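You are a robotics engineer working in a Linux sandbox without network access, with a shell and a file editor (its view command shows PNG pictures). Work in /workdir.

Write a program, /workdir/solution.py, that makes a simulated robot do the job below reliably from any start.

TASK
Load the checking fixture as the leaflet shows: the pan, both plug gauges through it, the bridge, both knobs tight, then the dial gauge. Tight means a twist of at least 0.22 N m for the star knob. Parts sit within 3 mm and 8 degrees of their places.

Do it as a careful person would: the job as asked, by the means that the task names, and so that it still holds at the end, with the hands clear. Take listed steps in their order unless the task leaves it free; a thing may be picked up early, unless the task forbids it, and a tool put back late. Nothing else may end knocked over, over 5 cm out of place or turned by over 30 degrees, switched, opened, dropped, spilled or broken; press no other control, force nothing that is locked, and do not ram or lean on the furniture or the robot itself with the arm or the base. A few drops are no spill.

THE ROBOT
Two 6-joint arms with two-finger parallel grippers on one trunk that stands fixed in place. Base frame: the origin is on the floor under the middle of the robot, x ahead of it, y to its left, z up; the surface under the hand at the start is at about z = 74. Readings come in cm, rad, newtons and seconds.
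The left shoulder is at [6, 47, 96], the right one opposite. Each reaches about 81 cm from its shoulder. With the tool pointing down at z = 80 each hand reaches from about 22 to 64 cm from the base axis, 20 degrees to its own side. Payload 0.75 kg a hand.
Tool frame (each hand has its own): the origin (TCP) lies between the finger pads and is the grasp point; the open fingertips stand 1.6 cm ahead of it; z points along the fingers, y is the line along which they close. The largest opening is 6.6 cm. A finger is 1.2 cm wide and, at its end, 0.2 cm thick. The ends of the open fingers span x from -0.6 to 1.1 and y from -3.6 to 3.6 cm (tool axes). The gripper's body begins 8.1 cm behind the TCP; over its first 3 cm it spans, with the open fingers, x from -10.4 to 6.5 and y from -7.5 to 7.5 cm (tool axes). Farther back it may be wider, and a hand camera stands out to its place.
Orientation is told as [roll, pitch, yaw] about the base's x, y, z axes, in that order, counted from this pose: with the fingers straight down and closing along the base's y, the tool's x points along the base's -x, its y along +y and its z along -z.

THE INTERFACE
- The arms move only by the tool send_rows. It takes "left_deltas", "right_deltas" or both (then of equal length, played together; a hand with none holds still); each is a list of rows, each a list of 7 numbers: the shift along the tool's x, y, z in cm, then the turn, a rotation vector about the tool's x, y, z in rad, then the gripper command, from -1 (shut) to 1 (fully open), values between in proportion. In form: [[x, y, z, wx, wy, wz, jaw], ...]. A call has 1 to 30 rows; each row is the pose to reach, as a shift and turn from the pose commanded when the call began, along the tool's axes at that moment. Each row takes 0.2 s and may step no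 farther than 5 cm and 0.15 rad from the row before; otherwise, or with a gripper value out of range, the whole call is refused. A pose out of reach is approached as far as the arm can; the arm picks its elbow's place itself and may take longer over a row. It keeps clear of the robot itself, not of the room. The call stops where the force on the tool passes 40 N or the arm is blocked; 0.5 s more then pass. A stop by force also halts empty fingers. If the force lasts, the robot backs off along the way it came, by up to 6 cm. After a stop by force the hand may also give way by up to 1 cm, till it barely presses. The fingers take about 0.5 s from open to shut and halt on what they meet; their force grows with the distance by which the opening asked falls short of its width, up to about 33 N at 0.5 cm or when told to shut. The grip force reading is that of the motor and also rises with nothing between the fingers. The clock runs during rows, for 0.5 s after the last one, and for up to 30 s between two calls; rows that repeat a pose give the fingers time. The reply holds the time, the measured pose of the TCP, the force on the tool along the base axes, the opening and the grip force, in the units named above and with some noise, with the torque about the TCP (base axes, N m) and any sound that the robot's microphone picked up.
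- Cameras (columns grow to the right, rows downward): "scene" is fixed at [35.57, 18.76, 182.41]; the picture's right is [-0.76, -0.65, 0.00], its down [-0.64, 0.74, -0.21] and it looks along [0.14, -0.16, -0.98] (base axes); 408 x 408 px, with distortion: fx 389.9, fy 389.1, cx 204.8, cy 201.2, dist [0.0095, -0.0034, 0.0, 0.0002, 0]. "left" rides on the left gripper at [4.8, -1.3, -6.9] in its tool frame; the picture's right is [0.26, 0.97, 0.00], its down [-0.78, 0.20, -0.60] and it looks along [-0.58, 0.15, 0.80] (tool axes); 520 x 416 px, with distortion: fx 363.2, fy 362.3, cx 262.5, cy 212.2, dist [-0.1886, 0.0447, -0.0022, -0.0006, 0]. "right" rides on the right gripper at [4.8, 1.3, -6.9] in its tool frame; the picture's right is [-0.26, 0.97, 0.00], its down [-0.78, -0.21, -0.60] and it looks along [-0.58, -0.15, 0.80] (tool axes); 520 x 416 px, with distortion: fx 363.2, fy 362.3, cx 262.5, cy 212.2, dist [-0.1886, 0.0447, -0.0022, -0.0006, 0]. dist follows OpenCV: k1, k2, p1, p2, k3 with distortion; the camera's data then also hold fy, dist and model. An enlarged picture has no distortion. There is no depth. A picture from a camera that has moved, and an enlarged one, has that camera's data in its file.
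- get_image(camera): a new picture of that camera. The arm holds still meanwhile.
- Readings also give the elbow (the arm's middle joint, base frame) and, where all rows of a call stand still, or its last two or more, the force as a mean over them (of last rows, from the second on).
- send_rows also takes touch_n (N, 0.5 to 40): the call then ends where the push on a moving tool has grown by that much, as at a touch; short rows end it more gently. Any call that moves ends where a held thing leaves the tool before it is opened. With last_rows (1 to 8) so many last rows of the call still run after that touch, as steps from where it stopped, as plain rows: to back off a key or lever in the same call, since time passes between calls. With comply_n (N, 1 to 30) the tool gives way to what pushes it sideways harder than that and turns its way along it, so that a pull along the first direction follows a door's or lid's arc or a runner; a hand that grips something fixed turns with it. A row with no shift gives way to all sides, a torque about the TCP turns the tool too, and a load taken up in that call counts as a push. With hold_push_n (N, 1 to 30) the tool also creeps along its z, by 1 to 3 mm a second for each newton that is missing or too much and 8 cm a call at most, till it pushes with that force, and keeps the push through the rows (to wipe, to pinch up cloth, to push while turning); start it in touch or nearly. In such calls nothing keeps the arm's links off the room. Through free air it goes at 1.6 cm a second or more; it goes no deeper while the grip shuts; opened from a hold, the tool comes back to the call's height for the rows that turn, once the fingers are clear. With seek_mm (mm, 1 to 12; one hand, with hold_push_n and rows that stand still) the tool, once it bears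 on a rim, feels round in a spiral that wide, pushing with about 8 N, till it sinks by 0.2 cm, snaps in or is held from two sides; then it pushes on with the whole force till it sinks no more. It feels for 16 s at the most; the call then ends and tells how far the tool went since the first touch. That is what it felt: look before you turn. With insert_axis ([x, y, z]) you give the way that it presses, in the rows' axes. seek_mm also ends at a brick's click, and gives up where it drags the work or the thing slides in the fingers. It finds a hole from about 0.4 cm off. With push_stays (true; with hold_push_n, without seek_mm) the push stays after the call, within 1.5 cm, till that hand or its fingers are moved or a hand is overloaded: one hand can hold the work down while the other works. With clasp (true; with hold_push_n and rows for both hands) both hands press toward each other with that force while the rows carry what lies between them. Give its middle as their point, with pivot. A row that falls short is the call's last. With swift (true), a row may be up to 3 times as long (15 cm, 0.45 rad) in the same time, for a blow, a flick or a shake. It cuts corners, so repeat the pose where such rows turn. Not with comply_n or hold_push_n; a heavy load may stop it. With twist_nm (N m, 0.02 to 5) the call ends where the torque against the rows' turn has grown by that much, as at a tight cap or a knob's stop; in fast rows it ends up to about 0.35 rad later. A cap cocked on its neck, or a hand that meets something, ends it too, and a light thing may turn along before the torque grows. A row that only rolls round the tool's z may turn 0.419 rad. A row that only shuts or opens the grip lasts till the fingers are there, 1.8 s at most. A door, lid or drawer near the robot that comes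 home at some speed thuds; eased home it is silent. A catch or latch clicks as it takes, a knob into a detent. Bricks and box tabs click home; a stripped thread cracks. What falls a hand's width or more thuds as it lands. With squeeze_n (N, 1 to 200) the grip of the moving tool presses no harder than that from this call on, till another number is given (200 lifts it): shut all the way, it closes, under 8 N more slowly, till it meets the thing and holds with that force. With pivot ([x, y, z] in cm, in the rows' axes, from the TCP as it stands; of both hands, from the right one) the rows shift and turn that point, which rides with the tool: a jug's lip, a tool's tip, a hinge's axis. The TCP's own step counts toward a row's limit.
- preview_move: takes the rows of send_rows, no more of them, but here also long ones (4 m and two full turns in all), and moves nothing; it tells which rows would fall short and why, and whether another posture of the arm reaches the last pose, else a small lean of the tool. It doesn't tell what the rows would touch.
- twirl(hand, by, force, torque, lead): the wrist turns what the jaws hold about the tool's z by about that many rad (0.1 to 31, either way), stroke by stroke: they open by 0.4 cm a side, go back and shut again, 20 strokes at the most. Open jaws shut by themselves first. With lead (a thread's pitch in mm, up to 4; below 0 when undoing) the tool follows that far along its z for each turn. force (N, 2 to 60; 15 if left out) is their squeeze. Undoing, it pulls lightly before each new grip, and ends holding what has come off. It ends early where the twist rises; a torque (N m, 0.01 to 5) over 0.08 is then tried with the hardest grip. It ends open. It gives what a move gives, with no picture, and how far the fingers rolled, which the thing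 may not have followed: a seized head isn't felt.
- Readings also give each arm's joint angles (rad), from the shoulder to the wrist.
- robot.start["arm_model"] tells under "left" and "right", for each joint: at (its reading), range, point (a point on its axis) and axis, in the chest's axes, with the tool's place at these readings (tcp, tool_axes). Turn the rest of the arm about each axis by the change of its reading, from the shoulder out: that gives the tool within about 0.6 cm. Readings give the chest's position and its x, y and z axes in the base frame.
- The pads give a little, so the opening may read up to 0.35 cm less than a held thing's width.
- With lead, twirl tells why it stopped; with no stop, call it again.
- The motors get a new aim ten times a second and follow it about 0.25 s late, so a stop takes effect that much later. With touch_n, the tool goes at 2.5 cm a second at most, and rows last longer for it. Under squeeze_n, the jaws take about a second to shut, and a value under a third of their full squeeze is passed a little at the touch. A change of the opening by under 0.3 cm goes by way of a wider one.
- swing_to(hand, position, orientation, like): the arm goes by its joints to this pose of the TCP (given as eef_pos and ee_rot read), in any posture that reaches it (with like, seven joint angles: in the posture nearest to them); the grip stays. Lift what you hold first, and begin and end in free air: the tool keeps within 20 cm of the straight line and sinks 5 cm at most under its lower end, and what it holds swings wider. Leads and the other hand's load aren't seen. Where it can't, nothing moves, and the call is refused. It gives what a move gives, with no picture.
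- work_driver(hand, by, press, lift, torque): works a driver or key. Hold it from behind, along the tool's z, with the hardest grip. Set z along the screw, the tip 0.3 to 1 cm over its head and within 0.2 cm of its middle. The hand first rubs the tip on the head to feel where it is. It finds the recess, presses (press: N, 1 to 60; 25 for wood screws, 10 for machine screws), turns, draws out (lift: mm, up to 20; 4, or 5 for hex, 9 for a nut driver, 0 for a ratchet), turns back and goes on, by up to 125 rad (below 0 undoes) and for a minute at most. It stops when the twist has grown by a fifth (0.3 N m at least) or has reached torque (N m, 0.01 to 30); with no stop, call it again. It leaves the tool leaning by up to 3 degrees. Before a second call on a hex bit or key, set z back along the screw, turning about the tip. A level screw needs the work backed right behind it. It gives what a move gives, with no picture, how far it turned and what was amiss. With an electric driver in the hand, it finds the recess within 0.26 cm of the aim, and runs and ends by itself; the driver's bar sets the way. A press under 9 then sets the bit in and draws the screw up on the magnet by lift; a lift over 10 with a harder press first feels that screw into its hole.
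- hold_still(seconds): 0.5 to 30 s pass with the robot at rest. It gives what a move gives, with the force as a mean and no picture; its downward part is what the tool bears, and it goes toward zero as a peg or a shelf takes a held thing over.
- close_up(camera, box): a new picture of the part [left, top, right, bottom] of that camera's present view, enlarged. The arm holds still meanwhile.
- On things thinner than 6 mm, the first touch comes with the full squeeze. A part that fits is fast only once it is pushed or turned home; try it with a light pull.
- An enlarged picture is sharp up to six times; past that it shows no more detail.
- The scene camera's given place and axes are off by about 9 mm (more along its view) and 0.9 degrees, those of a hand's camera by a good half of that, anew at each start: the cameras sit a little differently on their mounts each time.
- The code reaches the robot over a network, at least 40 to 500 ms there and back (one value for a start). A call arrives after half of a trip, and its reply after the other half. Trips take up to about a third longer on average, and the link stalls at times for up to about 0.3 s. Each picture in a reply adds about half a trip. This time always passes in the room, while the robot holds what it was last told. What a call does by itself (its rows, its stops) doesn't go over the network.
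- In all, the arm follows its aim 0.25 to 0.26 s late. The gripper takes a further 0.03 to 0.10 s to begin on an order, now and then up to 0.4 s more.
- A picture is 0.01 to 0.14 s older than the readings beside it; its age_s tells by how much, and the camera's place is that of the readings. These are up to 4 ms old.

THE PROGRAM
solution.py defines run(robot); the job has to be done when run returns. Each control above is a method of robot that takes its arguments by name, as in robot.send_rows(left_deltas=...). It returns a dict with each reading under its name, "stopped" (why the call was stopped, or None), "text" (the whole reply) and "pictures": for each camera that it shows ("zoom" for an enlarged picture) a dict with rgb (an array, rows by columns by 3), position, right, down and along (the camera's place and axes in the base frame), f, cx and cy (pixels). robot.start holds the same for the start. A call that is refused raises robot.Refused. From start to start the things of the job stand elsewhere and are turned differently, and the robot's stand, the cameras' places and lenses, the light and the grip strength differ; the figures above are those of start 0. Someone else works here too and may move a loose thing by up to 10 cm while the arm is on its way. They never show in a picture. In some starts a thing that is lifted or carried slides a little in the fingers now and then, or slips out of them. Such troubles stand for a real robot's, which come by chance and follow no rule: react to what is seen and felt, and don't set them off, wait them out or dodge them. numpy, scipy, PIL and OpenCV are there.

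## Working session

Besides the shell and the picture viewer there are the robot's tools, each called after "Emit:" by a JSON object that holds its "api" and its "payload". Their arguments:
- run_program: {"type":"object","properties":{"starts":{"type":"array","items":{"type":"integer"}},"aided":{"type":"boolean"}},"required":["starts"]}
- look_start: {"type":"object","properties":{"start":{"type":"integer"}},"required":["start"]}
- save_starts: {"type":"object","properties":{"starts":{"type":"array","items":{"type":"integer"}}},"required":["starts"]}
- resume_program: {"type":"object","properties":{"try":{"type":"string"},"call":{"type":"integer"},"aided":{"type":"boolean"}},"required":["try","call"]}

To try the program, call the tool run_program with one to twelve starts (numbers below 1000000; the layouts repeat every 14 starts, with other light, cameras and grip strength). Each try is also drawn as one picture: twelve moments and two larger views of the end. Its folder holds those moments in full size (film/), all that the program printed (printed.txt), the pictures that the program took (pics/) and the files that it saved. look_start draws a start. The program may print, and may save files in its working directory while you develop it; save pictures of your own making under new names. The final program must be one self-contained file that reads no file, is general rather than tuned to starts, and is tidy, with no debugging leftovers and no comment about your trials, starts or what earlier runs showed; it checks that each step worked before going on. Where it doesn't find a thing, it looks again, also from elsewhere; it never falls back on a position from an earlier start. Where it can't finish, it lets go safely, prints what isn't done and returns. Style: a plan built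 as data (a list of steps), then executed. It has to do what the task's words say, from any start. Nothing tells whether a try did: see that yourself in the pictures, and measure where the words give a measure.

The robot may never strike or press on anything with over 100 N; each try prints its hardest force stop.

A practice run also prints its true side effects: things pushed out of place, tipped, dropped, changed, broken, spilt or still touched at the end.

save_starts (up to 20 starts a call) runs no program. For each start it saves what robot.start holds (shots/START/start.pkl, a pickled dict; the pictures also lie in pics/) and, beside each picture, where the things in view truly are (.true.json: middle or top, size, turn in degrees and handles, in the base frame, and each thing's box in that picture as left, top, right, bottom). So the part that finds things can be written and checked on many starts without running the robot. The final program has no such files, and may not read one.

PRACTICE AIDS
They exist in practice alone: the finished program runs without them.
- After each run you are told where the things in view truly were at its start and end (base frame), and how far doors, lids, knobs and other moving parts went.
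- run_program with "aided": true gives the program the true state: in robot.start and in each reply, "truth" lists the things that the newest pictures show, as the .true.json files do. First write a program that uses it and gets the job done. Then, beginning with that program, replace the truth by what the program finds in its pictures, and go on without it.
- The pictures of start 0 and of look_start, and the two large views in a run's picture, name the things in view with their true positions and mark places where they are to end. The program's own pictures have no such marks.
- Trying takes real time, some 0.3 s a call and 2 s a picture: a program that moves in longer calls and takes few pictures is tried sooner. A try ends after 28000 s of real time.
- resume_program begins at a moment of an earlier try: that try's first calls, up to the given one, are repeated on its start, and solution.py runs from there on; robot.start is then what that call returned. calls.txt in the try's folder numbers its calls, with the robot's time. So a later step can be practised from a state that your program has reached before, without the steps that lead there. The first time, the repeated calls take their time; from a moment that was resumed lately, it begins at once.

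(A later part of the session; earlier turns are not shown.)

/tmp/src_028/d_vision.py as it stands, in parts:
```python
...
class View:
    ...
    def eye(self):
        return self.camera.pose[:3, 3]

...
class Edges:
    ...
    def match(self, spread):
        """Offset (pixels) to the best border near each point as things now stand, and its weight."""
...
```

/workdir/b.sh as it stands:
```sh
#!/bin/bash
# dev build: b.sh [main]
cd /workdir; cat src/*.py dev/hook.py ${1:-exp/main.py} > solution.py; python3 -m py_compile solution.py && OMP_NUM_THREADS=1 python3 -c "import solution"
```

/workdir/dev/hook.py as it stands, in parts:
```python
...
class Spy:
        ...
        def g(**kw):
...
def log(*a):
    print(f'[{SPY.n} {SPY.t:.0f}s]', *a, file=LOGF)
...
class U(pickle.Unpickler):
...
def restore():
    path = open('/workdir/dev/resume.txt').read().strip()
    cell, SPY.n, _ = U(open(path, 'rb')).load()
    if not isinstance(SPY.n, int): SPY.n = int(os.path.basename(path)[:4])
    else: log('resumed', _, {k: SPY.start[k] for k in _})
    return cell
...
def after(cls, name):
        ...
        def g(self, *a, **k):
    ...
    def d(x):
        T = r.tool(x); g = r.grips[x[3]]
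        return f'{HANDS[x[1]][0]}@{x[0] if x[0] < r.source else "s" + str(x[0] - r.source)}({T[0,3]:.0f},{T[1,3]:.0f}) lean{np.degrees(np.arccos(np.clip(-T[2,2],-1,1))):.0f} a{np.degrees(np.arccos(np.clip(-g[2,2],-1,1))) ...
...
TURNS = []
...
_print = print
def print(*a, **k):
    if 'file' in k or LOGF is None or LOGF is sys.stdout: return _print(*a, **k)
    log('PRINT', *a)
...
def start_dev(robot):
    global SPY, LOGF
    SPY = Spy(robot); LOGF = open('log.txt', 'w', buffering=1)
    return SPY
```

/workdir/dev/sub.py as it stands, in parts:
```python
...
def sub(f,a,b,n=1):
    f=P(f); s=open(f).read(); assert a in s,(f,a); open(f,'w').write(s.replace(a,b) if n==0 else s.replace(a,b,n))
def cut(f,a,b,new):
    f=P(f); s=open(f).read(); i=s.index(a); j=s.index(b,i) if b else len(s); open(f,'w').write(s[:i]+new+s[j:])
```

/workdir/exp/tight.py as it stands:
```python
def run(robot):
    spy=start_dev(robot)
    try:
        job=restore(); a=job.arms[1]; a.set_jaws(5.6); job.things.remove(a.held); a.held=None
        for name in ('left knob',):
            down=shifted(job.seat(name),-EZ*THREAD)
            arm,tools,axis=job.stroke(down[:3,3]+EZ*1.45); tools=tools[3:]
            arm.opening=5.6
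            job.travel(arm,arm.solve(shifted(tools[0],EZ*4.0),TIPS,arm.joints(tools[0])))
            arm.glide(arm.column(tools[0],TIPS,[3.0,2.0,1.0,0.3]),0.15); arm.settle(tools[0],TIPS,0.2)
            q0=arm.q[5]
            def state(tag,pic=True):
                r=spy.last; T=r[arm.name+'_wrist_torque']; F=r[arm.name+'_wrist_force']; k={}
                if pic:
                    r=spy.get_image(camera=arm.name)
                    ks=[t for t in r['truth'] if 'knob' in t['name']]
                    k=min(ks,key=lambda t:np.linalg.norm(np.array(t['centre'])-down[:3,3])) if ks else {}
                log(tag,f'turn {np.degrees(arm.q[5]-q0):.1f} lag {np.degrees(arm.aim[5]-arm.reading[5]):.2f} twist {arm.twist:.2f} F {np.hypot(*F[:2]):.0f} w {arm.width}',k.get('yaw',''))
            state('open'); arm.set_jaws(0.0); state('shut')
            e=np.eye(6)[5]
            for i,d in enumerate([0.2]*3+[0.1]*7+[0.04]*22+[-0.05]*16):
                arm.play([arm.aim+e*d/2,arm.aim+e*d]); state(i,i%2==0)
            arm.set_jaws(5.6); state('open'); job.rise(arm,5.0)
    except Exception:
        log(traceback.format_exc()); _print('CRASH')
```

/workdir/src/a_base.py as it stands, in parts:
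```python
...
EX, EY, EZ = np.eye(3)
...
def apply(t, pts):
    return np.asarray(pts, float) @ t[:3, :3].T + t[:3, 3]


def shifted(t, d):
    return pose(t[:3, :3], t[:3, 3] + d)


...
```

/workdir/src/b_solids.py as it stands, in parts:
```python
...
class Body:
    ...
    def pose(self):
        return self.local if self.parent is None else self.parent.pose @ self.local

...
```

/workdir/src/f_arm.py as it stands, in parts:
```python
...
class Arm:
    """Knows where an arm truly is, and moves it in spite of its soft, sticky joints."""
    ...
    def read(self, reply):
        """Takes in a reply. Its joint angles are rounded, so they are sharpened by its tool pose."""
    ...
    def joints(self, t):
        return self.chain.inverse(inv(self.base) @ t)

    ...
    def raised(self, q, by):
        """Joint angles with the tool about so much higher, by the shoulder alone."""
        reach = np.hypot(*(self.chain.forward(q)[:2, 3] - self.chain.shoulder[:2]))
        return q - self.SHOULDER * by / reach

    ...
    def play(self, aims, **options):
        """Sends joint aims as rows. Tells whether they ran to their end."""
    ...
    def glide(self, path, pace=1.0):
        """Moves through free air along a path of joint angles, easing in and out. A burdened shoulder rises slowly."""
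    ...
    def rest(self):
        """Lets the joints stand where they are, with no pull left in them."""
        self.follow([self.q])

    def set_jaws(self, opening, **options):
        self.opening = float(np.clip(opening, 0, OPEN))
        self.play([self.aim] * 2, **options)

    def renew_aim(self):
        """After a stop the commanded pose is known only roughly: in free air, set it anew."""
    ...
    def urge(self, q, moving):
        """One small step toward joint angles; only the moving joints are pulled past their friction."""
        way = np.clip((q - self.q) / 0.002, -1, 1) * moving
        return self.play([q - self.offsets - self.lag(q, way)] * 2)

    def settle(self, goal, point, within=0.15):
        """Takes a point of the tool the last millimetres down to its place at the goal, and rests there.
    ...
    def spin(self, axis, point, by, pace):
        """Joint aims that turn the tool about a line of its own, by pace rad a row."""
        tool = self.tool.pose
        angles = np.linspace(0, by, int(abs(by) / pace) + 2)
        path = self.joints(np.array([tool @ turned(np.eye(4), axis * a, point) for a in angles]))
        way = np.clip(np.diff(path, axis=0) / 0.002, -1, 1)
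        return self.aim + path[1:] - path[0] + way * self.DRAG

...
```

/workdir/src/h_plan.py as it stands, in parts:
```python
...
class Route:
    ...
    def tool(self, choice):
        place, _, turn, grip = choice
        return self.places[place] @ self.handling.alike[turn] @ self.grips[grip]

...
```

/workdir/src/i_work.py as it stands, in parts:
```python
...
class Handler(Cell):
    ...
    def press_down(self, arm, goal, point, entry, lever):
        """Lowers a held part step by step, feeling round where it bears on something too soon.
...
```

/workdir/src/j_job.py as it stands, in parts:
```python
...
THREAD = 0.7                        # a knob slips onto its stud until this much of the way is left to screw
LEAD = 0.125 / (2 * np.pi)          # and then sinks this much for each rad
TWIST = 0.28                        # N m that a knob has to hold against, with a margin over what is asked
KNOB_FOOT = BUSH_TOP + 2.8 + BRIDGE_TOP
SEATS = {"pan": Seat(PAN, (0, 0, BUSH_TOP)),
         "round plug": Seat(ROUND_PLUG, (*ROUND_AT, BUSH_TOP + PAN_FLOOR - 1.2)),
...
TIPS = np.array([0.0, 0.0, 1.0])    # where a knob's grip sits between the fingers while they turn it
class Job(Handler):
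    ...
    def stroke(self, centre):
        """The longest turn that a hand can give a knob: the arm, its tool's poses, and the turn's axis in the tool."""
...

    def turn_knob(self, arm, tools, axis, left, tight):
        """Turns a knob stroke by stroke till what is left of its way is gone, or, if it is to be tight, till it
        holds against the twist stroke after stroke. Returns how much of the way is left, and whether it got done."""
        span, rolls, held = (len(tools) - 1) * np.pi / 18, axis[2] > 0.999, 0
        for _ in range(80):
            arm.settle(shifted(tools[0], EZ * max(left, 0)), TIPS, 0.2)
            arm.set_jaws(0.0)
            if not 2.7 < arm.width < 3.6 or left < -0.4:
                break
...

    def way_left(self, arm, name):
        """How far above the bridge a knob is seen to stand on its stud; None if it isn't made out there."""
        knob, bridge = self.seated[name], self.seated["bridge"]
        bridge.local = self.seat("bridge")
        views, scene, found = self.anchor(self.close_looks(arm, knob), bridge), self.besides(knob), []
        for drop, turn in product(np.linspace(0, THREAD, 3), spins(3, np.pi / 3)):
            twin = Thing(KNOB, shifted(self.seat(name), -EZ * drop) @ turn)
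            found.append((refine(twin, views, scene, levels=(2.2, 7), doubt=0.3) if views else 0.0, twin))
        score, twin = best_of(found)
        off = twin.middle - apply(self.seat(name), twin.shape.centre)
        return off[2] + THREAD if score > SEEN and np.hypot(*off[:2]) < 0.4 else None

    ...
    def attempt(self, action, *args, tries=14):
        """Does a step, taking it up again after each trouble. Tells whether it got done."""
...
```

```bash
cd /workdir && grep -n "KNOB" src/c_things.py src/h_plan.py | head -20; grep -h "turned\|stroke\|way_left" runs/028*/log.txt | cut -c1-260
```

```text
src/c_things.py:167:KNOB = Kind("star knob", Shape(knob_pieces(), 0.2), cues=[("odd", (0, 0, 1.4), 1.0)],
src/h_plan.py:64:    KNOB: Handling(spins(36), knob_grips(), entry=0.7, lever=0.3,
[467 809s] stroke left 300 [0. 0. 1.] lean [5. 5. 5.]
[518 909s] turned (0.0, True)  300:4 299:6 299:3 299:5 299:3 299:9 215:11
[525 920s] way_left left knob -0.003445320558998377 reckoned -2.886579864025407e-15
[684 1244s] stroke right 300 [0. 0. 1.] lean [2. 2. 2.]
[761 1400s] turned (np.float64(-0.082937216422642), True)  299:0 299:7 299:6 299:5 299:1 299:5 128:6 128:7 128:10 66:-17T 4:-22T
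[768 1410s] way_left right knob -0.0642912160498128 reckoned -2.886579864025407e-15
[769 1412s] stroke left 300 [0. 0. 1.] lean [5. 5. 5.]
[793 1462s] turned (np.float64(-0.03691375437227076), True)  99:-18T 8:-18T
[800 1472s] way_left left knob -0.05105137137113336 reckoned -2.886579864025407e-15
[416 732s] stroke left 290 [0. 0. 1.] lean [7. 7. 7.]
[471 847s] turned (0.0, True)  289:6 289:4 289:7 289:5 289:4 289:2 275:9
[478 858s] way_left left knob -0.013224825769302173 reckoned -2.886579864025407e-15
[526 938s] stroke right 100 [0.41 0.   0.91] lean [28.05 30.   28.36]
[756 1428s] turned (np.float64(-0.1607646017091048), True)  130:17 131:9 132:7 132:7 132:8 131:16 130:17 133:18 131:16 130:12 132:16 133:3 132:17 132:18 132:17 131:12 132:8 130:10 131:12 131:12 132:9 132:13 131:17 131:16 36:-13T 53:-24T 15:-14T
[764 1444s] way_left right knob -0.08675274002931421 reckoned -2.886579864025407e-15
[765 1447s] stroke left 290 [0. 0. 1.] lean [7. 7. 7.]
[784 1492s] turned (np.float64(-0.03217804897410347), True)  76:-16T 17:-13T
[791 1504s] way_left left knob -0.03606851806846412 reckoned -2.886579864025407e-15
[427 774s] stroke left 300 [0. 0. 1.] lean [5. 5. 5.]
[487 894s] turned (0.0, True)  300:5 299:4 299:3 299:4 299:6 299:11 215:2
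[494 906s] way_left left knob 0.02196903819860263 reckoned -2.886579864025407e-15
[541 980s] stroke right 300 [0. 0. 1.] lean [0. 0. 0.]
[654 1204s] turned (np.float64(-0.08982874101360022), True)  300:2 300:2 299:6 299:3 299:7 299:1 128:8 128:1 128:3 78:-10T 11:-22T
[661 1216s] way_left right knob -0.03994302661108695 reckoned -2.886579864025407e-15
[662 1219s] stroke left 300 [0. 0. 1.] lean [5. 5. 5.]
[687 1275s] turned (np.float64(-0.03970689531917964), True)  108:-27T 7:-30T
[694 1287s] way_left left knob -0.027376789163372495 reckoned -2.886579864025407e-15
[450 726s] stroke left 110 [0.28 0.   0.96] lean [20.24 21.96 19.82]
[599 1037s] turned (0.0, True)  128:15 129:12 127:10 128:13 128:18 128:20 128:20 128:17 128:19 128:19 127:13 128:12 127:19 128:17 128:18 128:19 128:19 127:18 41:11
[606 1050s] way_left left knob -0.008196781670608333 reckoned -2.886579864025407e-15
[716 1234s] stroke right 290 [0. 0. 1.] lean [0. 0. 0.]
[803 1396s] turned (np.float64(-0.07987787115658355), True)  289:5 289:3 289:3 289:2 289:7 289:4 128:3 128:8 128:4 117:-29T 4:-29T
[810 1406s] way_left right knob -0.06251240648055334 reckoned -2.886579864025407e-15
[811 1409s] stroke left 120 [0.34 0.   0.94] lean [23.4  26.   23.71]
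[832 1456s] turned (np.float64(-0.03482277595122433), True)  113:-14T 9:-29T
[839 1468s] way_left left knob -0.05239853290469232 reckoned -2.886579864025407e-15
[409 665s] stroke left 120 [0.28 0.   0.96] lean [19.54 22.   19.82]
[541 954s] turned (0.0, True)  139:18 138:20 139:15 138:16 138:18 138:30 139:23 138:28 138:22 139:15 139:29 139:28 139:27 139:30 139:19 139:36 113:18
[548 967s] way_left left knob -0.009197292114453193 reckoned -2.886579864025407e-15
[597 1039s] stroke right 290 [0. 0. 1.] lean [0. 0. 0.]
[686 1206s] turned (np.float64(-0.08677959300824714), True)  289:4 289:-1 289:3 290:1 289:1 290:6 128:4 128:6 128:8 127:34 9:-30T 3:-36T
[693 1216s] way_left right knob -0.07679857449774663 reckoned -2.886579864025407e-15
[694 1218s] stroke left 120 [0.28 0.   0.96] lean [19.54 22.   19.82]
[718 1269s] turned (np.float64(-0.03715211271716706), True)  114:-17T 11:-22T
[725 1280s] way_left left knob -0.05437986513553317 reckoned -2.886579864025407e-15
[515 1031s] stroke left 300 [0. 0. 1.] lean [6. 6. 6.]
[568 1156s] turned (0.0, True)  299:3 300:6 300:5 300:4 299:7 299:5 215:7
[575 1168s] way_left left knob 0.009059958480460706 reckoned -2.886579864025407e-15
[621 1252s] stroke right 300 [0. 0. 1.] lean [0. 0. 0.]
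[705 1438s] turned (np.float64(-0.0932772384232528), True)  300:4 299:3 300:2 299:2 299:2 299:3 128:3 128:-0 128:4 86:-31T 13:-31T
[712 1450s] way_left right knob -0.10448868027036728 reckoned -2.886579864025407e-15
[713 1453s] stroke left 300 [0. 0. 1.] lean [5. 5. 5.]
[735 1510s] turned (np.float64(-0.041345911465012576), True)  115:-32T 4:-23T
[742 1522s] way_left left knob -0.03637452903078331 reckoned -2.886579864025407e-15
[510 1067s] stroke left 110 [0.28 0.   0.96] lean [20.2  21.96 19.87]
[664 1433s] turned (0.0, True)  128:9 129:12 129:10 129:7 129:7 129:11 129:9 128:11 129:5 129:9 128:11 129:8 129:14 128:1 129:7 128:2 129:15 130:9 40:11
[671 1448s] way_left left knob -0.02968670399379225 reckoned -2.886579864025407e-15
[728 1546s] stroke right 300 [0. 0. 1.] lean [0. 0. 0.]
[820 1751s] turned (np.float64(-0.08488488873160878), True)  299:-1 299:8 299:4 299:9 299:4 299:1 128:6 128:7 128:3 71:-18T 4:-34T
[827 1764s] way_left right knob -0.0527002047988987 reckoned -2.886579864025407e-15
[828 1767s] stroke left 110 [0.28 0.   0.96] lean [20.2  21.96 19.87]
[860 1838s] turned (np.float64(-0.035105595309489854), True)  107:-13T 11:-13T
[867 1853s] way_left left knob -0.03765692511375396 reckoned -2.886579864025407e-15
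[412 641s] stroke left 300 [0. 0. 1.] lean [7. 7. 7.]
[479 758s] turned (0.0, True)  299:7 300:11 299:8 299:4 299:1 299:6 215:5
[486 770s] way_left left knob 0.019566843833996428 reckoned -2.886579864025407e-15
[541 857s] stroke right 300 [0. 0. 1.] lean [2. 2. 2.]
[624 1018s] turned (np.float64(-0.08468401373037278), True)  300:0 299:2 300:6 300:4 299:3 299:2 128:6 128:7 128:3 71:-20T 4:-32T
[631 1027s] way_left right knob -0.07341671301823571 reckoned -2.886579864025407e-15
[632 1029s] stroke left 300 [0. 0. 1.] lean [7. 7. 7.]
[659 1083s] turned (np.float64(-0.0543327523461415), True)  118:-29T 35:-32T 3:-39T
[666 1093s] way_left left knob -0.03215000689225467 reckoned -2.886579864025407e-15
[502 1038s] stroke left 300 [0. 0. 1.] lean [5. 5. 5.]
[555 1149s] turned (0.0, True)  299:4 299:3 299:6 300:6 299:8 299:2 215:11
[562 1161s] way_left left knob 0.010564987693567174 reckoned -2.886579864025407e-15
[635 1279s] stroke right 300 [0. 0. 1.] lean [2. 2. 2.]
[712 1450s] turned (np.float64(-0.08288089457083032), True)  299:3 299:0 299:5 299:4 299:4 299:3 128:7 128:2 128:12 63:-25T 6:-27T
[719 1461s] way_left right knob -0.08177780537589574 reckoned -2.886579864025407e-15
[720 1464s] stroke left 300 [0. 0. 1.] lean [5. 5. 5.]
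[748 1525s] turned (np.float64(-0.040534207519411856), True)  103:-30T 14:-20T
[755 1536s] way_left left knob -0.05474027753396915 reckoned -2.886579864025407e-15
[404 671s] stroke left 300 [0. 0. 1.] lean [6. 6. 6.]
[455 780s] turned (0.0, True)  299:1 299:4 299:3 300:4 300:8 299:9 215:9
[462 793s] way_left left knob 0.010574355045844142 reckoned -2.886579864025407e-15
[533 908s] stroke right 300 [0. 0. 1.] lean [1. 1. 1.]
[623 1086s] turned (np.float64(-0.07890135051335474), True)  299:4 299:2 299:4 299:6 299:6 299:5 128:5 128:5 128:2 55:-26T 3:-27T
[630 1096s] way_left right knob -0.039571878820100936 reckoned -2.886579864025407e-15
[631 1099s] stroke left 300 [0. 0. 1.] lean [6. 6. 6.]
[656 1152s] turned (np.float64(-0.04131774394492394), True)  116:-31T 3:-25T
[663 1163s] way_left left knob -0.05852527550020459 reckoned -2.886579864025407e-15
[377 753s] stroke left 300 [0. 0. 1.] lean [3. 3. 3.]
[431 876s] turned (0.0, True)  299:2 299:-0 299:4 299:10 300:7 299:3 215:8
[438 889s] way_left left knob 0.05017475819491035 reckoned -2.886579864025407e-15
[489 986s] stroke right 300 [0. 0. 1.] lean [1. 1. 1.]
[575 1184s] turned (np.float64(-0.08438681333232516), True)  299:8 299:3 299:3 300:1 299:6 300:8 128:5 128:4 128:6 70:-23T 4:-32T
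[582 1196s] way_left right knob -0.06230927333342895 reckoned -2.886579864025407e-15
[583 1200s] stroke left 300 [0. 0. 1.] lean [3. 3. 3.]
[608 1261s] turned (np.float64(-0.038772810196567205), True)  107:-31T 5:-27T
[615 1273s] way_left left knob -0.04047476997210997 reckoned -2.886579864025407e-15
[395 627s] stroke left 300 [0. 0. 1.] lean [5. 5. 5.]
[452 733s] turned (0.0, True)  299:7 299:7 299:6 299:8 299:5 299:6 215:5
[459 744s] way_left left knob -0.008221856263321614 reckoned -2.886579864025407e-15
[517 828s] stroke right 300 [0. 0. 1.] lean [3. 3. 3.]
[617 1012s] turned (np.float64(-0.08637917191077202), True)  300:5 300:4 299:5 299:4 299:2 299:0 128:3 128:6 127:8 73:-9T 7:-34T
[624 1022s] way_left right knob -0.10135263706260678 reckoned -2.886579864025407e-15
[625 1025s] stroke left 300 [0. 0. 1.] lean [4. 4. 4.]
[654 1083s] turned (np.float64(-0.04614569702236793), True)  110:-25T 20:-29T 3:-22T
[661 1093s] way_left left knob -0.04688269566499348 reckoned -2.886579864025407e-15
```

```bash
cd /workdir && cat dev/resume.txt && python3 - <<'E'
s=open('exp/tight.py').read()
s=s.replace("tools=tools[3:]","tools=tools[0:]")
s=s.replace("k.get('yaw',''))","k.get('yaw',''),k.get('centre',''),[(t['centre'],t['tilt']) for t in r.get('truth',[]) if 'bridge' in t['name']] if pic else '')")
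s=s.replace("[0.2]*3+[0.1]*7+[0.04]*22+[-0.05]*16","[0.35]*6+[0.1]*8+[0.05]*44")
open('exp/tight.py','w').write(s)
E
./b.sh exp/tight.py; grep -n "STUD_Y\|BUSH_TOP\|BRIDGE_TOP" src/c_things.py | head; sed -n 60,171p src/c_things.py
```

```text
/workdir/runs/025_start221/dbg/0487_gauge_grip.pkl
6:STUD_Y, BUSH_TOP, POST_TOP, STUD_TOP = 10.6, 3.18, 6.0, 8.6
7:PAN_FLOOR, BRIDGE_TOP = 0.2, 1.2
24:    pieces += lathe("green", [(1.27, top), (1.27, BUSH_TOP)], ROUND_AT) + disc("hole", 0.635, BUSH_TOP, ROUND_AT)
25:    pieces += slab("yellow", square([(1.29, top), (1.29, BUSH_TOP)]), SQUARE_AT)
26:    pieces += patch("hole", 0.635, BUSH_TOP, SQUARE_AT)
28:        pieces += lathe("black", [(0.98, top), (0.98, POST_TOP)], (0, i * STUD_Y))
29:        pieces += lathe("steel", [(0.39, POST_TOP), (0.39, STUD_TOP - 0.2), (0.3, STUD_TOP)], (0, i * STUD_Y))
30:        pieces += lathe("steel", [(0.855, top), (0.855, BUSH_TOP)], (3.0 * i, 5.0 * i))
80:    pieces = slab("orange", [(1.295, 12.2, 0.015), (1.295, 12.2, BRIDGE_TOP - 0.015)])
81:    for y, r in ((-STUD_Y, 0.44), (0, 0.41), (STUD_Y, 0.44)):
    pieces = slab("steel", [(4.85, 7.35, 0), (4.85, 7.35, PAN_FLOOR)])
    for i in SIDES:
        for x, y in (((4.85 * i, 5.0 * i), (-7.5, 7.5)), ((-5.0, 5.0), (7.35 * i, 7.5 * i))):
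            pieces += block("any", x, y, (0, 2.797)) + block("rim", x, y, (2.797, 2.8))
    for layer, (material, r) in enumerate((("green", 1.185), ("steel", 0.865), ("any", 0.635)), 1):
        pieces += disc(material, r, PAN_FLOOR, ROUND_AT, layer)
    for layer, (material, r) in enumerate((("yellow", 1.145), ("steel", 0.835), ("any", 0.645)), 1):
        pieces += patch(material, r, PAN_FLOOR, SQUARE_AT, layer)
    return pieces


def round_plug_pieces():
    return lathe("steel", PIN) + lathe("green", [(0.83, 1.2), (0.892, 1.27), (0.892, 4.3), (0.8, 4.4)])


def square_plug_pieces():
    return slab("steel", square(PIN)) + slab("yellow", square([(0.824, 1.2), (0.824, 4.33), (0.76, 4.4)]))


def bridge_pieces():
    pieces = slab("orange", [(1.295, 12.2, 0.015), (1.295, 12.2, BRIDGE_TOP - 0.015)])
    for y, r in ((-STUD_Y, 0.44), (0, 0.41), (STUD_Y, 0.44)):
        pieces += disc("hole", r, BRIDGE_TOP - 0.015, (0, y)) + disc("hole", r, 0.012, (0, y))
    return pieces


def knob_pieces():
    def grip(r):
        return [(r - 0.18, 0.8), (r, 0.96), (r, 1.86), (r - 0.1, 1.98)]
    pieces = lathe("brass", [(0.853, 0), (0.853, 0.8)]) + lathe("black", grip(1.537))
    pieces += disc("hole", 0.44, 1.98) + disc("hole", 0.44, -0.003)
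    for a in np.arange(6) * np.pi / 3:
        pieces += lathe("black", grip(0.705), (0.995 * np.cos(a), 0.995 * np.sin(a)))
    return pieces


def dial_pieces():
    stem = [(0.1, 0), (0.2, 0.18), (0.2, 1.8), (0.29, 1.8), (0.4, 1.9), (0.4, 3.78), (0.7, 3.78), (0.7, 4.38)]
    case = [(1.955, 4.38), (2.1, 4.525), (2.1, 5.865), (1.965, 6.0)]
    return lathe("steel", stem) + lathe("black", case) + disc("white", 1.914, 6.0)


def finger_pieces(side):
    """A finger as stacked sections (z, x from, x to, y from, y to), y counted from its tip's inner edge."""
    sections = [(1.583, -0.185, 0.818, 0.0, 0.175), (-3.0, -1.87, 1.72, 0.482, 2.23), (-3.7, -2.15, 1.85, 0.53, 2.5),
                (-4.6, -2.5, 2.62, 0.68, 2.65), (-5.2, -2.7, 2.73, 0.72, 2.72), (-7.3, -2.0, 2.3, 0.75, 2.75)]
    rings = [[[x, side * y, z] for x in (x0, x1) for y in (y0, y1)] for z, x0, x1, y0, y1 in sections]
    return [("finger", np.array(a + b)) for a, b in zip(rings, rings[1:])]


FINGERS = {side: Shape(finger_pieces(side), 0.2) for side in SIDES}
PALM = Shape(block("any", (-2.1, 2.1), (-7.5, 7.5), (-10.2, -8.0))
             + block("any", (-4.0, 3.6), (-3.6, 3.6), (-22, -8.5))
             + block("any", (-11.3, -4.0), (-2.6, 2.6), (-14.0, -9.3))
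             + block("any", (2.1, 5.2), (-1.8, 1.8), (-8.9, -7.9)), 1.0)
LENS = Shape(block("any", (-1.5, 1.5), (-0.8, 0.8), (-2.1, -0.5)), 0.4)     # in the camera's frame
FOREARM = Shape(block("any", (-3.5, 3.5), (-4.5, 4.5), (-32, 2)), 1.5)
BENCH = Shape(block("any", (-30, 120), (-110, 110), (TABLE - 30, TABLE)), 60.0)


def spins(count, span=2 * np.pi):
    return np.array([pose(rot(EZ * a)) for a in np.arange(count) * span / count])


def tilted(degrees):
    return pose(rot(EY * np.radians(degrees)))


def attitudes(tilts, count, span=2 * np.pi):
    """A part's axis at these tilts, pointing in count ways (fewer where it is steep)."""
    return [s @ tilted(tilt) for tilt in tilts for s in spins(max(1, round(count * np.sin(np.radians(tilt)))), span)]


class Kind:
    """A sort of thing: its shape, and what it takes to find it.

    cues are (paint, the point of the thing that it marks, its size); tries are the attitudes to search;
    grain is how many pixels to the cm that search needs, and leeway how far from its cue the thing may be;
    mixups are the moves that leave most of its outline as it is."""

    def __init__(self, name, shape, cues, tries, grain, leeway, flat=False, mixups=()):
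        self.name, self.shape, self.cues, self.tries = name, shape, cues, tries
        self.grain, self.leeway, self.flat, self.mixups = grain, leeway, flat, mixups


def on_end(count, span):
    """A part upright and upside down, turned in count ways."""
    return [s @ tilted(tilt) for tilt in (0, 180) for s in spins(count, span)]


HALF_TURN = spins(2)[1:]
STAND = Kind("robot's stand", Shape(stand_pieces(), 1.5), cues=[], tries=[], grain=1.0, leeway=0.0)
FIXTURE = Kind("fixture", Shape(fixture_pieces(), 0.3), cues=[("blue", (0, 0, 2), 7.0)],
               tries=spins(60), grain=1.5, leeway=4.0, flat=True, mixups=HALF_TURN)
RACK = Kind("rack", Shape(rack_pieces(), 0.3), cues=[("wood", (0, 0, 1.6), 5.0)],
            tries=spins(48), grain=1.8, leeway=4.0, flat=True, mixups=HALF_TURN)
LEAFLET = Kind("leaflet", Shape(leaflet_pieces(), 0.6), cues=[("print", (7.6, 0, 13.3), 12.0)],
               tries=pose(rot(-EZ * 0.5)) @ spins(12, 1.09), grain=1.0, leeway=16.0, flat=True)
PAN = Kind("pan", Shape(pan_pieces(), 0.25),
           cues=[("odd", (0, 0, 1.4), 6.0), ("green", (*ROUND_AT, 0.2), 1.0), ("yellow", (*SQUARE_AT, 0.2), 1.0)],
           tries=spins(48), grain=2.0, leeway=3.5, flat=True, mixups=HALF_TURN)
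BRIDGE = Kind("bridge", Shape(bridge_pieces(), 0.2), cues=[("orange", (0, 0, 0.6), 7.0)],
              tries=spins(45, np.pi), grain=2.5, leeway=4.0, flat=True, mixups=[pose(p=i * STUD_Y * EY) for i in SIDES])
ROUND_PLUG = Kind("round plug gauge", Shape(round_plug_pieces(), 0.2), cues=[("green", (0, 0, 2.8), 0.8)],
                  tries=attitudes((0, 45, 90, 135, 180), 16), grain=7.0, leeway=0.9)
SQUARE_PLUG = Kind("square plug gauge", Shape(square_plug_pieces(), 0.2), cues=[("yellow", (0, 0, 2.8), 0.8)],
                   tries=attitudes((45, 90, 135), 16) + on_end(5, np.pi / 2), grain=7.0, leeway=0.9)
KNOB = Kind("star knob", Shape(knob_pieces(), 0.2), cues=[("odd", (0, 0, 1.4), 1.0)],
            tries=attitudes((45, 90, 135), 12) + on_end(3, np.pi / 3), grain=7.0, leeway=1.5)
DIAL = Kind("dial gauge", Shape(dial_pieces(), 0.2), cues=[("odd", (0, 0, 5.0), 1.0)],
            tries=attitudes((0, 22, 45, 67, 90, 120, 150, 180), 20), grain=5.5, leeway=2.4)
KILOS = {PAN: 0.4, BRIDGE: 0.2, DIAL: 0.15}        # of the parts whose weight matters
```

Emit:
{"api": "resume_program", "payload": {"try": "025_start221", "call": 487, "aided": true}}

```text
start 221: the program ran to its end; ended at 834 s after 101 calls; force stops 0; side effects: none; picture: runs/033_start221/film.png
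truly, at the start (base frame, cm): cover pan middle [37.3, 15.4, 75.4], turned -4.0 degrees; round plug gauge middle [38.9, -21.0, 76.2], turned 65.0 degrees; square plug gauge middle [64.2, -23.7, 76.2], turned 2.0 degrees; clamp bridge middle [42.7, -3.5, 74.6], turned 9.0 degrees; dial gauge middle [45.7, -43.7, 76.1], turned -91.0 degrees; star knob middle [48.2, -53.6, 76.6], turned 90.0 degrees; star knob middle [41.2, -33.4, 75.0], turned -148.0 degrees
truly, at the end (base frame, cm): cover pan middle [52.0, -21.0, 78.6], turned -90.0 degrees; round plug gauge middle [49.2, -16.5, 78.4], turned -20.0 degrees; square plug gauge middle [54.8, -25.5, 78.4], turned 0.0 degrees; clamp bridge middle [52.0, -21.0, 80.7], turned 90.0 degrees; dial gauge middle [45.7, -43.7, 76.1], turned -91.0 degrees; star knob middle [52.0, -10.4, 82.1], turned 63.0 degrees; star knob middle [41.1, -33.5, 75.0], turned -149.0 degrees; leaflet middle [81.3, -20.3, 87.3], turned -84.0 degrees
```

```bash
cd /workdir && cut -c1-150 runs/033_start221/log.txt
```

```text
[488 754s] stroke right 300 [0. 0. 1.] lean [4. 4. 4.]
[495 768s] settle 4 [ 0.1  -1.   -0.06]
[496 768s] open turn 0.0 lag -0.07 twist -0.02 F 9 w 5.62 -10.0 [52.0, -10.4, 82.2] [([52.1, -21.0, 80.6], 0)]
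[498 769s] shut turn 0.0 lag -0.08 twist -0.01 F 4 w 3.21 -8.0 [52.0, -10.4, 82.2] [([52.1, -21.0, 80.6], 0)]
[500 770s] 0 turn 19.1 lag 0.84 twist 0.10 F 3 w 3.21 -26.0 [52.0, -10.4, 82.2] [([52.1, -21.0, 80.6], 0)]
[501 772s] 1 turn 39.2 lag 0.79 twist 0.06 F 1 w 3.21   
[503 772s] 2 turn 59.2 lag 0.84 twist 0.09 F 1 w 3.21 -66.0 [52.0, -10.4, 82.2] [([52.1, -21.0, 80.6], 0)]
[504 774s] 3 turn 79.3 lag 0.80 twist 0.07 F 14 w 3.23   
[506 774s] 4 turn 99.5 lag 0.67 twist 0.03 F 4 w 3.21 -107.0 [52.0, -10.4, 82.2] [([52.1, -21.0, 80.6], 0)]
[507 776s] 5 turn 119.6 lag 0.61 twist 0.05 F 7 w 3.21   
[509 777s] 6 turn 125.2 lag 0.73 twist 0.01 F 9 w 3.21 -132.0 [52.0, -10.4, 82.2] [([52.1, -21.0, 80.6], 0)]
[510 778s] 7 turn 131.1 lag 0.57 twist 0.04 F 4 w 3.21   
[512 779s] 8 turn 136.6 lag 0.80 twist 0.07 F 9 w 3.21 -143.0 [52.0, -10.4, 82.2] [([52.1, -21.0, 80.6], 0)]
[513 780s] 9 turn 142.6 lag 0.56 twist 0.09 F 6 w 3.19   
[515 781s] 10 turn 148.2 lag 0.67 twist 0.05 F 18 w 3.19 -155.0 [52.0, -10.4, 82.2] [([52.1, -21.0, 80.6], 0)]
[516 782s] 11 turn 154.3 lag 0.38 twist 0.12 F 15 w 3.19   
[518 783s] 12 turn 159.5 lag 0.83 twist 0.10 F 16 w 3.19 -166.0 [52.0, -10.4, 82.2] [([52.1, -21.0, 80.6], 0)]
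[519 784s] 13 turn 165.4 lag 0.73 twist 0.08 F 9 w 3.19   
[521 785s] 14 turn 168.5 lag 0.45 twist 0.11 F 13 w 3.19 -174.0 [52.0, -10.4, 82.2] [([52.1, -21.0, 80.6], 0)]
[522 786s] 15 turn 171.3 lag 0.50 twist 0.09 F 13 w 3.19   
[524 787s] 16 turn 174.0 lag 0.66 twist 0.09 F 5 w 3.19 -180.0 [52.0, -10.4, 82.2] [([52.1, -21.0, 80.6], 0)]
[525 788s] 17 turn 176.8 lag 0.74 twist 0.12 F 14 w 3.19   
[527 789s] 18 turn 179.9 lag 0.55 twist 0.06 F 10 w 3.19 175.0 [52.0, -10.4, 82.2] [([52.0, -21.0, 80.6], 0)]
[528 790s] 19 turn 182.3 lag 0.95 twist 0.13 F 1 w 3.19   
[530 791s] 20 turn 185.4 lag 0.78 twist 0.10 F 3 w 3.19 169.0 [52.0, -10.4, 82.2] [([52.0, -21.0, 80.6], 0)]
[531 792s] 21 turn 188.1 lag 0.89 twist 0.12 F 1 w 3.19   
[533 793s] 22 turn 191.1 lag 0.74 twist 0.13 F 3 w 3.19 163.0 [52.0, -10.4, 82.2] [([52.0, -21.0, 80.6], 0)]
[534 794s] 23 turn 194.0 lag 0.71 twist 0.09 F 2 w 3.21   
[536 795s] 24 turn 196.6 lag 0.97 twist 0.12 F 1 w 3.21 158.0 [52.0, -10.4, 82.2] [([52.0, -21.0, 80.6], 0)]
[537 796s] 25 turn 199.5 lag 0.94 twist 0.10 F 14 w 3.21   
[539 797s] 26 turn 202.8 lag 0.51 twist 0.12 F 14 w 3.21 152.0 [52.0, -10.4, 82.2] [([52.0, -21.0, 80.7], 0)]
[540 798s] 27 turn 205.6 lag 0.57 twist 0.06 F 2 w 3.21   
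[542 800s] 28 turn 208.3 lag 0.74 twist 0.11 F 2 w 3.21 146.0 [52.0, -10.4, 82.2] [([52.0, -21.0, 80.7], 0)]
[543 801s] 29 turn 211.0 lag 0.90 twist 0.11 F 10 w 3.21   
[545 802s] 30 turn 214.1 lag 0.69 twist 0.08 F 15 w 3.21 141.0 [52.0, -10.4, 82.2] [([52.0, -21.0, 80.7], 1)]
[546 803s] 31 turn 216.8 lag 0.84 twist 0.08 F 17 w 3.21   
[548 804s] 32 turn 220.1 lag 0.38 twist 0.07 F 1 w 3.21 135.0 [52.0, -10.4, 82.2] [([52.0, -21.0, 80.7], 1)]
[549 805s] 33 turn 222.7 lag 0.67 twist 0.11 F 5 w 3.21   
[551 806s] 34 turn 225.4 lag 0.82 twist 0.09 F 17 w 3.21 129.0 [52.0, -10.4, 82.2] [([52.0, -21.0, 80.7], 1)]
[552 807s] 35 turn 228.3 lag 0.79 twist 0.09 F 10 w 3.21   
[554 808s] 36 turn 231.2 lag 0.73 twist 0.06 F 7 w 3.21 123.0 [52.0, -10.4, 82.2] [([52.0, -21.0, 80.7], 1)]
[555 809s] 37 turn 234.1 lag 0.73 twist 0.10 F 12 w 3.21   
[557 810s] 38 turn 236.9 lag 0.79 twist 0.08 F 5 w 3.21 118.0 [52.0, -10.4, 82.2] [([52.0, -21.0, 80.7], 1)]
[558 811s] 39 turn 240.0 lag 0.56 twist 0.07 F 2 w 3.21   
[560 812s] 40 turn 243.1 lag 0.38 twist 0.06 F 2 w 3.21 112.0 [52.0, -10.4, 82.2] [([52.0, -21.0, 80.7], 1)]
[561 813s] 41 turn 245.5 lag 0.79 twist 0.10 F 2 w 3.21   
[563 814s] 42 turn 248.9 lag 0.22 twist 0.08 F 7 w 3.21 106.0 [52.0, -10.4, 82.2] [([52.0, -21.0, 80.7], 1)]
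[564 816s] 43 turn 251.5 lag 0.50 twist 0.07 F 16 w 3.21   
[566 816s] 44 turn 254.2 lag 0.68 twist 0.09 F 6 w 3.21 100.0 [52.0, -10.4, 82.2] [([52.0, -21.0, 80.7], 1)]
[567 818s] 45 turn 257.1 lag 0.62 twist 0.06 F 14 w 3.21   
[569 818s] 46 turn 260.0 lag 0.62 twist 0.07 F 4 w 3.21 94.0 [52.0, -10.4, 82.2] [([52.0, -21.0, 80.7], 1)]
[570 820s] 47 turn 262.8 lag 0.67 twist 0.08 F 8 w 3.21   
[572 820s] 48 turn 266.0 lag 0.35 twist 0.07 F 1 w 3.21 88.0 [52.0, -10.4, 82.2] [([52.0, -21.0, 80.7], 1)]
[573 822s] 49 turn 268.6 lag 0.61 twist 0.09 F 5 w 3.21   
[575 823s] 50 turn 271.4 lag 0.66 twist 0.06 F 9 w 3.21 83.0 [52.0, -10.4, 82.2] [([52.0, -21.0, 80.7], 1)]
[576 824s] 51 turn 274.5 lag 0.49 twist 0.06 F 4 w 3.21   
[578 825s] 52 turn 277.0 lag 0.81 twist 0.08 F 13 w 3.21 77.0 [52.0, -10.4, 82.2] [([52.0, -21.0, 80.7], 1)]
[579 826s] 53 turn 280.1 lag 0.55 twist 0.05 F 2 w 3.21   
[581 827s] 54 turn 282.8 lag 0.75 twist 0.10 F 2 w 3.21 71.0 [52.0, -10.4, 82.1] [([52.0, -21.0, 80.7], 1)]
[582 828s] 55 turn 285.8 lag 0.65 twist 0.07 F 1 w 3.21   
[584 829s] 56 turn 288.7 lag 0.62 twist 0.07 F 15 w 3.21 66.0 [52.0, -10.4, 82.1] [([52.0, -21.0, 80.7], 1)]
[585 830s] 57 turn 291.5 lag 0.62 twist 0.04 F 1 w 3.21   
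[587 831s] open turn 291.8 lag 0.38 twist 0.01 F 6 w 5.6 63.0 [52.0, -10.4, 82.1] [([52.0, -21.0, 80.7], 1)]
```

```bash
cd /workdir && grep -l -i "crack" runs/*/log.txt | head; for r in runs/02[0-8]_start*; do python3 - $r <<'E'
import sys,re,numpy as np
r=sys.argv[1]
try: L=open(r+'/calls_dev.txt').read().split('\n')
except: sys.exit()
o={}
for l in L:
    m=re.match(r'\d+ [\d.]+ send_rows (\w+) .* w([\d.]+) g([\d.]+)',l)
    if m and 3.1<float(m[2])<3.35: o.setdefault(m[1],[]).append(float(m[3]))
print(r[5:], {k:(round(float(np.median(v)),1),len(v)) for k,v in o.items()})
E
done
```

```text
020_start207 {}
021_start207 {}
022_start207 {}
023_start211 {'right': (22.9, 77), 'left': (22.7, 6)}
024_start211 {'right': (22.9, 35), 'left': (22.8, 9)}
025_start212 {'right': (26.9, 110), 'left': (26.9, 73)}
025_start213 {'right': (21.9, 114), 'left': (21.9, 65)}
025_start214 {'right': (32.8, 101), 'left': (33.0, 52)}
025_start215 {'right': (29.8, 76), 'left': (29.7, 106)}
025_start216 {'right': (23.9, 91), 'left': (24.0, 47)}
025_start217 {}
025_start218 {'right': (25.9, 70), 'left': (25.8, 47)}
025_start219 {}
025_start220 {'right': (33.0, 70), 'left': (33.0, 50)}
025_start221 {'right': (25.0, 45)}
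025_start222 {'right': (30.1, 76), 'left': (29.9, 45)}
025_start223 {'left': (32.9, 51), 'right': (32.8, 122)}
026_start221 {'right': (25.1, 74)}
027_start219 {'left': (27.0, 67), 'right': (26.8, 96)}
028_start217 {'right': (27.9, 128), 'left': (27.8, 47)}
028_start224 {'right': (23.8, 128), 'left': (24.0, 47)}
028_start225 {'right': (23.9, 65), 'left': (23.9, 51)}
028_start226 {'right': (33.0, 100), 'left': (32.9, 69)}
028_start227 {'right': (33.0, 84), 'left': (32.9, 62)}
028_start228 {'right': (33.0, 84), 'left': (33.1, 29)}
028_start229 {'right': (22.9, 80), 'left': (22.8, 69)}
028_start230 {'right': (32.9, 72), 'left': (32.8, 53)}
028_start231 {'right': (23.0, 102), 'left': (23.0, 48)}
028_start232 {'right': (32.9, 71), 'left': (33.0, 43)}
028_start233 {'left': (32.9, 55), 'right': (33.0, 55)}
028_start234 {'right': (27.9, 75), 'left': (27.9, 55)}
```

```bash
cd /workdir && cat > /tmp/e.py <<'E'
from sub import *
sub('j_job','''TWIST = 0.28                        # N m that a knob has to hold against, with a margin over what is asked
''','''TWIST = 0.28                        # N m that a knob has to hold against, with a margin over what is asked
AMPLE = 0.4                         # N m beyond which it isn't twisted
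''')
cut('j_job','    def turn_knob(','    def way_left(','''    def wring(self, arm, axis, span):
        """Twists a gripped knob bit by bit, till that is ample or the fingers would have slid over a lobe.

        Returns the most that it held against. A leaning hand also feels its own skew, so it goes on for longer."""
        most = 0.0
        for aim in arm.spin(axis, TIPS, min(span, 1.25), 0.06):
            went = arm.play([aim])
            most = max(most, arm.twist)
            if not went or most > AMPLE + 0.6 * abs(axis[0]) or arm.width < 2.9:
                break
        return most

    def turn_knob(self, arm, tools, axis, left, tight):
        """Turns a knob stroke by stroke till what is left of its way is gone, or, if it is to be tight, till it
        holds against the twist stroke after stroke. Returns how much of the way is left, and whether it got done."""
        span, rolls, stiff, held = (len(tools) - 1) * np.pi / 18, axis[2] > 0.999, False, 0
        gearing = span / np.ptp(arm.joints(tools)[:, 5])
        for _ in range(80):
            arm.settle(shifted(tools[0], EZ * max(left, 0)), TIPS, 0.2)
            arm.set_jaws(0.0)
            if not 2.7 < arm.width < 3.6 or left < -0.4:
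                break
            before, gripped, starting = arm.q[5], apply(arm.tool.pose, TIPS), left > THREAD - 0.2
            if starting:        # till the thread has caught, the knob has to be held down on its stud
                arm.urge(arm.raised(arm.q, -0.3), arm.SHOULDER)
            if stiff or left < -0.15:
                stiff = self.wring(arm, axis, span) > TWIST
                held = held + 1 if stiff else 0
            else:
                pace = 0.08 if tight and left < span * LEAD else 0.35 if rolls else 0.11
                turn = min(span, 28 * pace, np.inf if tight else max(left / LEAD, pace))
                stiff = not arm.play(arm.spin(axis, TIPS, turn, pace), twist_nm=TWIST) and "torque" in arm.stop
            left -= LEAD * gearing * abs(arm.q[5] - before)
            strayed = apply(arm.tool.pose, TIPS) - gripped
            if starting and strayed[2] > 0.3:
                self.press_down(arm, shifted(arm.tool.pose, -strayed), TIPS, THREAD, 0.3)
            arm.rest()
            arm.set_jaws(5.6)
            if not arm.aim_known:
                arm.renew_aim()
            if held == 3 or not tight and left < 0.01:
                return left, True
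            if rolls:
                arm.play([arm.aim + np.eye(6)[5] * (arm.joints(tools[0])[5] - arm.q[5])] * 2)
            else:
                path = arm.joints(pose(p=EZ * (max(left, 0) + 0.3)) @ tools)
                arm.glide(path[np.abs(path[:, 5] - arm.q[5]).argmin()::-1], 0.9)
        arm.set_jaws(5.6)
        return left, False

''')
E
PYTHONPATH=dev python3 /tmp/e.py; cat dev/sub.py; grep -n "def way_left" src/j_job.py
cat >> dev/hook.py <<'E'
@after(Job, 'wring')
def _(c, arm, axis, span):
    q0 = arm.q; WR[:] = [[]]
    r = yield
    w = WR.pop()
    if TURNS: TURNS[0] += f" W{np.degrees(abs(arm.q[5] - q0[5])):.0f}:{r * 100:.0f}" + (f'(w{arm.width})' if arm.width < 3 else '')
    log('wring', ' '.join(w))
WR = []
@after(Arm, 'play')
def _(arm, aims, **k):
    r = yield
    if WR: WR[0].append(f'{arm.twist * 100:.0f}/{arm.width * 100 - 300:.0f}')
E
cat > exp/tight.py <<'E'
def run(robot):
    spy=start_dev(robot)
    try:
        job=restore()
        f=Arm.set_jaws
        def sj(arm,o,**k):
            t0=arm.twist
            f(arm,o,**k)
            if o>5:
                r=spy.get_image(camera=arm.name)
                log('before opening',f'{t0:.2f}',[(t['centre'],t['yaw']) for t in r['truth'] if 'knob' in t['name']])
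        Arm.set_jaws=sj
        for name in ('left knob','right knob','left knob'):
            log(job.attempt(Job.screw,name,True))
    except Exception:
        log(traceback.format_exc()); _print('CRASH')
E
echo /workdir/runs/028_start229/dbg/ck_0868.pkl > dev/resume.txt; ./b.sh exp/tight.py; ls runs/028_start229/dbg | grep ck_; grep CHECK runs/028_start22[479]/log.txt; cat exp/main.py
```

```text
def P(f): return '/workdir/'+f if '.' in f else f'/workdir/src/{f}.py'
def sub(f,a,b,n=1):
    f=P(f); s=open(f).read(); assert a in s,(f,a); open(f,'w').write(s.replace(a,b) if n==0 else s.replace(a,b,n))
def cut(f,a,b,new):
    f=P(f); s=open(f).read(); i=s.index(a); j=s.index(b,i) if b else len(s); open(f,'w').write(s[:i]+new+s[j:])
196:    def way_left(self, arm, name):
0089_check_unmoved.pkl
0123_check_unmoved.pkl
0143_check_unmoved.pkl
0162_check_unmoved.pkl
0198_check_unmoved.pkl
0249_check_unmoved.pkl
0305_check_unmoved.pkl
0367_check_unmoved.pkl
0406_check_unmoved.pkl
0473_check_unmoved.pkl
0682_check_unmoved.pkl
0878_check_unmoved.pkl
ck_0078.pkl
ck_0152.pkl
ck_0239.pkl
ck_0294.pkl
ck_0356.pkl
ck_0463.pkl
ck_0510.pkl
ck_0672.pkl
ck_0728.pkl
ck_0828.pkl
ck_0868.pkl
ck_0936.pkl
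ck_0941.pkl
runs/028_start224/log.txt:[74 164s] CHECKPOINT calibrate the right arm
runs/028_start224/log.txt:[75 170s] CHECKPOINT get all parts within reach
runs/028_start224/log.txt:[131 270s] CHECKPOINT seat the pan
runs/028_start224/log.txt:[186 360s] CHECKPOINT put the round plug gauge through the pan
runs/028_start224/log.txt:[259 472s] CHECKPOINT put the square plug gauge through the pan
runs/028_start224/log.txt:[332 583s] CHECKPOINT lay the bridge over the studs
runs/028_start224/log.txt:[416 732s] CHECKPOINT put the left knob on its stud
runs/028_start224/log.txt:[479 861s] CHECKPOINT run the left knob down
runs/028_start224/log.txt:[526 938s] CHECKPOINT put the right knob on its stud
runs/028_start224/log.txt:[765 1447s] CHECKPOINT tighten the right knob
runs/028_start224/log.txt:[792 1507s] CHECKPOINT tighten the left knob
runs/028_start224/log.txt:[864 1624s] CHECKPOINT stand the dial gauge in the bridge
runs/028_start224/log.txt:[869 1639s] CHECKPOINT check the loaded fixture
runs/028_start227/log.txt:[67 135s] CHECKPOINT calibrate the right arm
runs/028_start227/log.txt:[68 140s] CHECKPOINT get all parts within reach
runs/028_start227/log.txt:[158 280s] CHECKPOINT seat the pan
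runs/028_start227/log.txt:[210 354s] CHECKPOINT put the round plug gauge through the pan
runs/028_start227/log.txt:[260 420s] CHECKPOINT put the square plug gauge through the pan
runs/028_start227/log.txt:[351 555s] CHECKPOINT lay the bridge over the studs
runs/028_start227/log.txt:[409 665s] CHECKPOINT put the left knob on its stud
runs/028_start227/log.txt:[549 969s] CHECKPOINT run the left knob down
runs/028_start227/log.txt:[597 1039s] CHECKPOINT put the right knob on its stud
runs/028_start227/log.txt:[694 1218s] CHECKPOINT tighten the right knob
runs/028_start227/log.txt:[726 1283s] CHECKPOINT tighten the left knob
runs/028_start227/log.txt:[788 1363s] CHECKPOINT stand the dial gauge in the bridge
runs/028_start227/log.txt:[792 1375s] CHECKPOINT check the loaded fixture
runs/028_start229/log.txt:[78 191s] CHECKPOINT calibrate the right arm
runs/028_start229/log.txt:[152 383s] CHECKPOINT get all parts within reach
runs/028_start229/log.txt:[239 560s] CHECKPOINT seat the pan
runs/028_start229/log.txt:[294 669s] CHECKPOINT put the round plug gauge through the pan
runs/028_start229/log.txt:[356 777s] CHECKPOINT put the square plug gauge through the pan
runs/028_start229/log.txt:[463 978s] CHECKPOINT lay the bridge over the studs
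runs/028_start229/log.txt:[510 1067s] CHECKPOINT put the left knob on its stud
runs/028_start229/log.txt:[672 1452s] CHECKPOINT run the left knob down
runs/028_start229/log.txt:[728 1546s] CHECKPOINT put the right knob on its stud
runs/028_start229/log.txt:[828 1767s] CHECKPOINT tighten the right knob
runs/028_start229/log.txt:[868 1856s] CHECKPOINT tighten the left knob
runs/028_start229/log.txt:[936 1972s] CHECKPOINT stand the dial gauge in the bridge
runs/028_start229/log.txt:[941 1989s] CHECKPOINT check the loaded fixture
def run(robot):
    spy=start_dev(robot)
    try:
        if robot.start['time_s']>1: job=restore()
        else: job=Job(spy); job.step=0
        while job.step<len(PLAN):
            title,action,*args=PLAN[job.step]; log('STEP',title)
            if not job.attempt(getattr(Job,action.__name__),*args):
                job.attempt(Job.free_hands, tries=3); job.attempt(Job.withdraw, tries=2)
                log('NOT DONE',title); _print('NOT DONE',title); return
            job.step+=1
            if job.step>2: checkpoint(job,title)
        log('ALL DONE'); _print('ALL DONE')
    except Exception:
        log(traceback.format_exc()); _print('CRASH')
```

Emit:
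{"api": "resume_program", "payload": {"try": "028_start229", "call": 868, "aided": true}}

```text
start 229: the program ran to its end; ended at 2250 s after 254 calls; force stops 0; side effects: none; picture: runs/034_start229/film.png
truly, at the start (base frame, cm): cover pan middle [47.9, 23.6, 75.4], turned 60.0 degrees; round plug gauge middle [62.6, -32.8, 74.9], turned 95.0 degrees; square plug gauge middle [67.2, -25.0, 76.2], turned -20.0 degrees; clamp bridge middle [64.6, 9.3, 74.6], turned 84.0 degrees; dial gauge middle [39.5, -23.7, 75.3], turned 134.0 degrees; star knob middle [53.1, -34.0, 76.6], turned 133.0 degrees; star knob middle [47.2, -45.4, 75.2], turned -7.0 degrees
truly, at the end (base frame, cm): cover pan middle [52.0, -6.0, 78.6], turned -90.0 degrees; round plug gauge middle [49.2, -1.5, 78.4], turned 18.0 degrees; square plug gauge middle [54.8, -10.5, 78.4], turned 0.0 degrees; clamp bridge middle [51.9, -6.1, 80.6], turned -90.0 degrees; dial gauge middle [39.5, -23.7, 75.3], turned 134.0 degrees; star knob middle [52.0, -16.6, 82.2], turned 132.0 degrees; star knob middle [52.0, 4.6, 82.2], turned 124.0 degrees; leaflet middle [81.4, -4.0, 87.3], turned -92.0 degrees
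```

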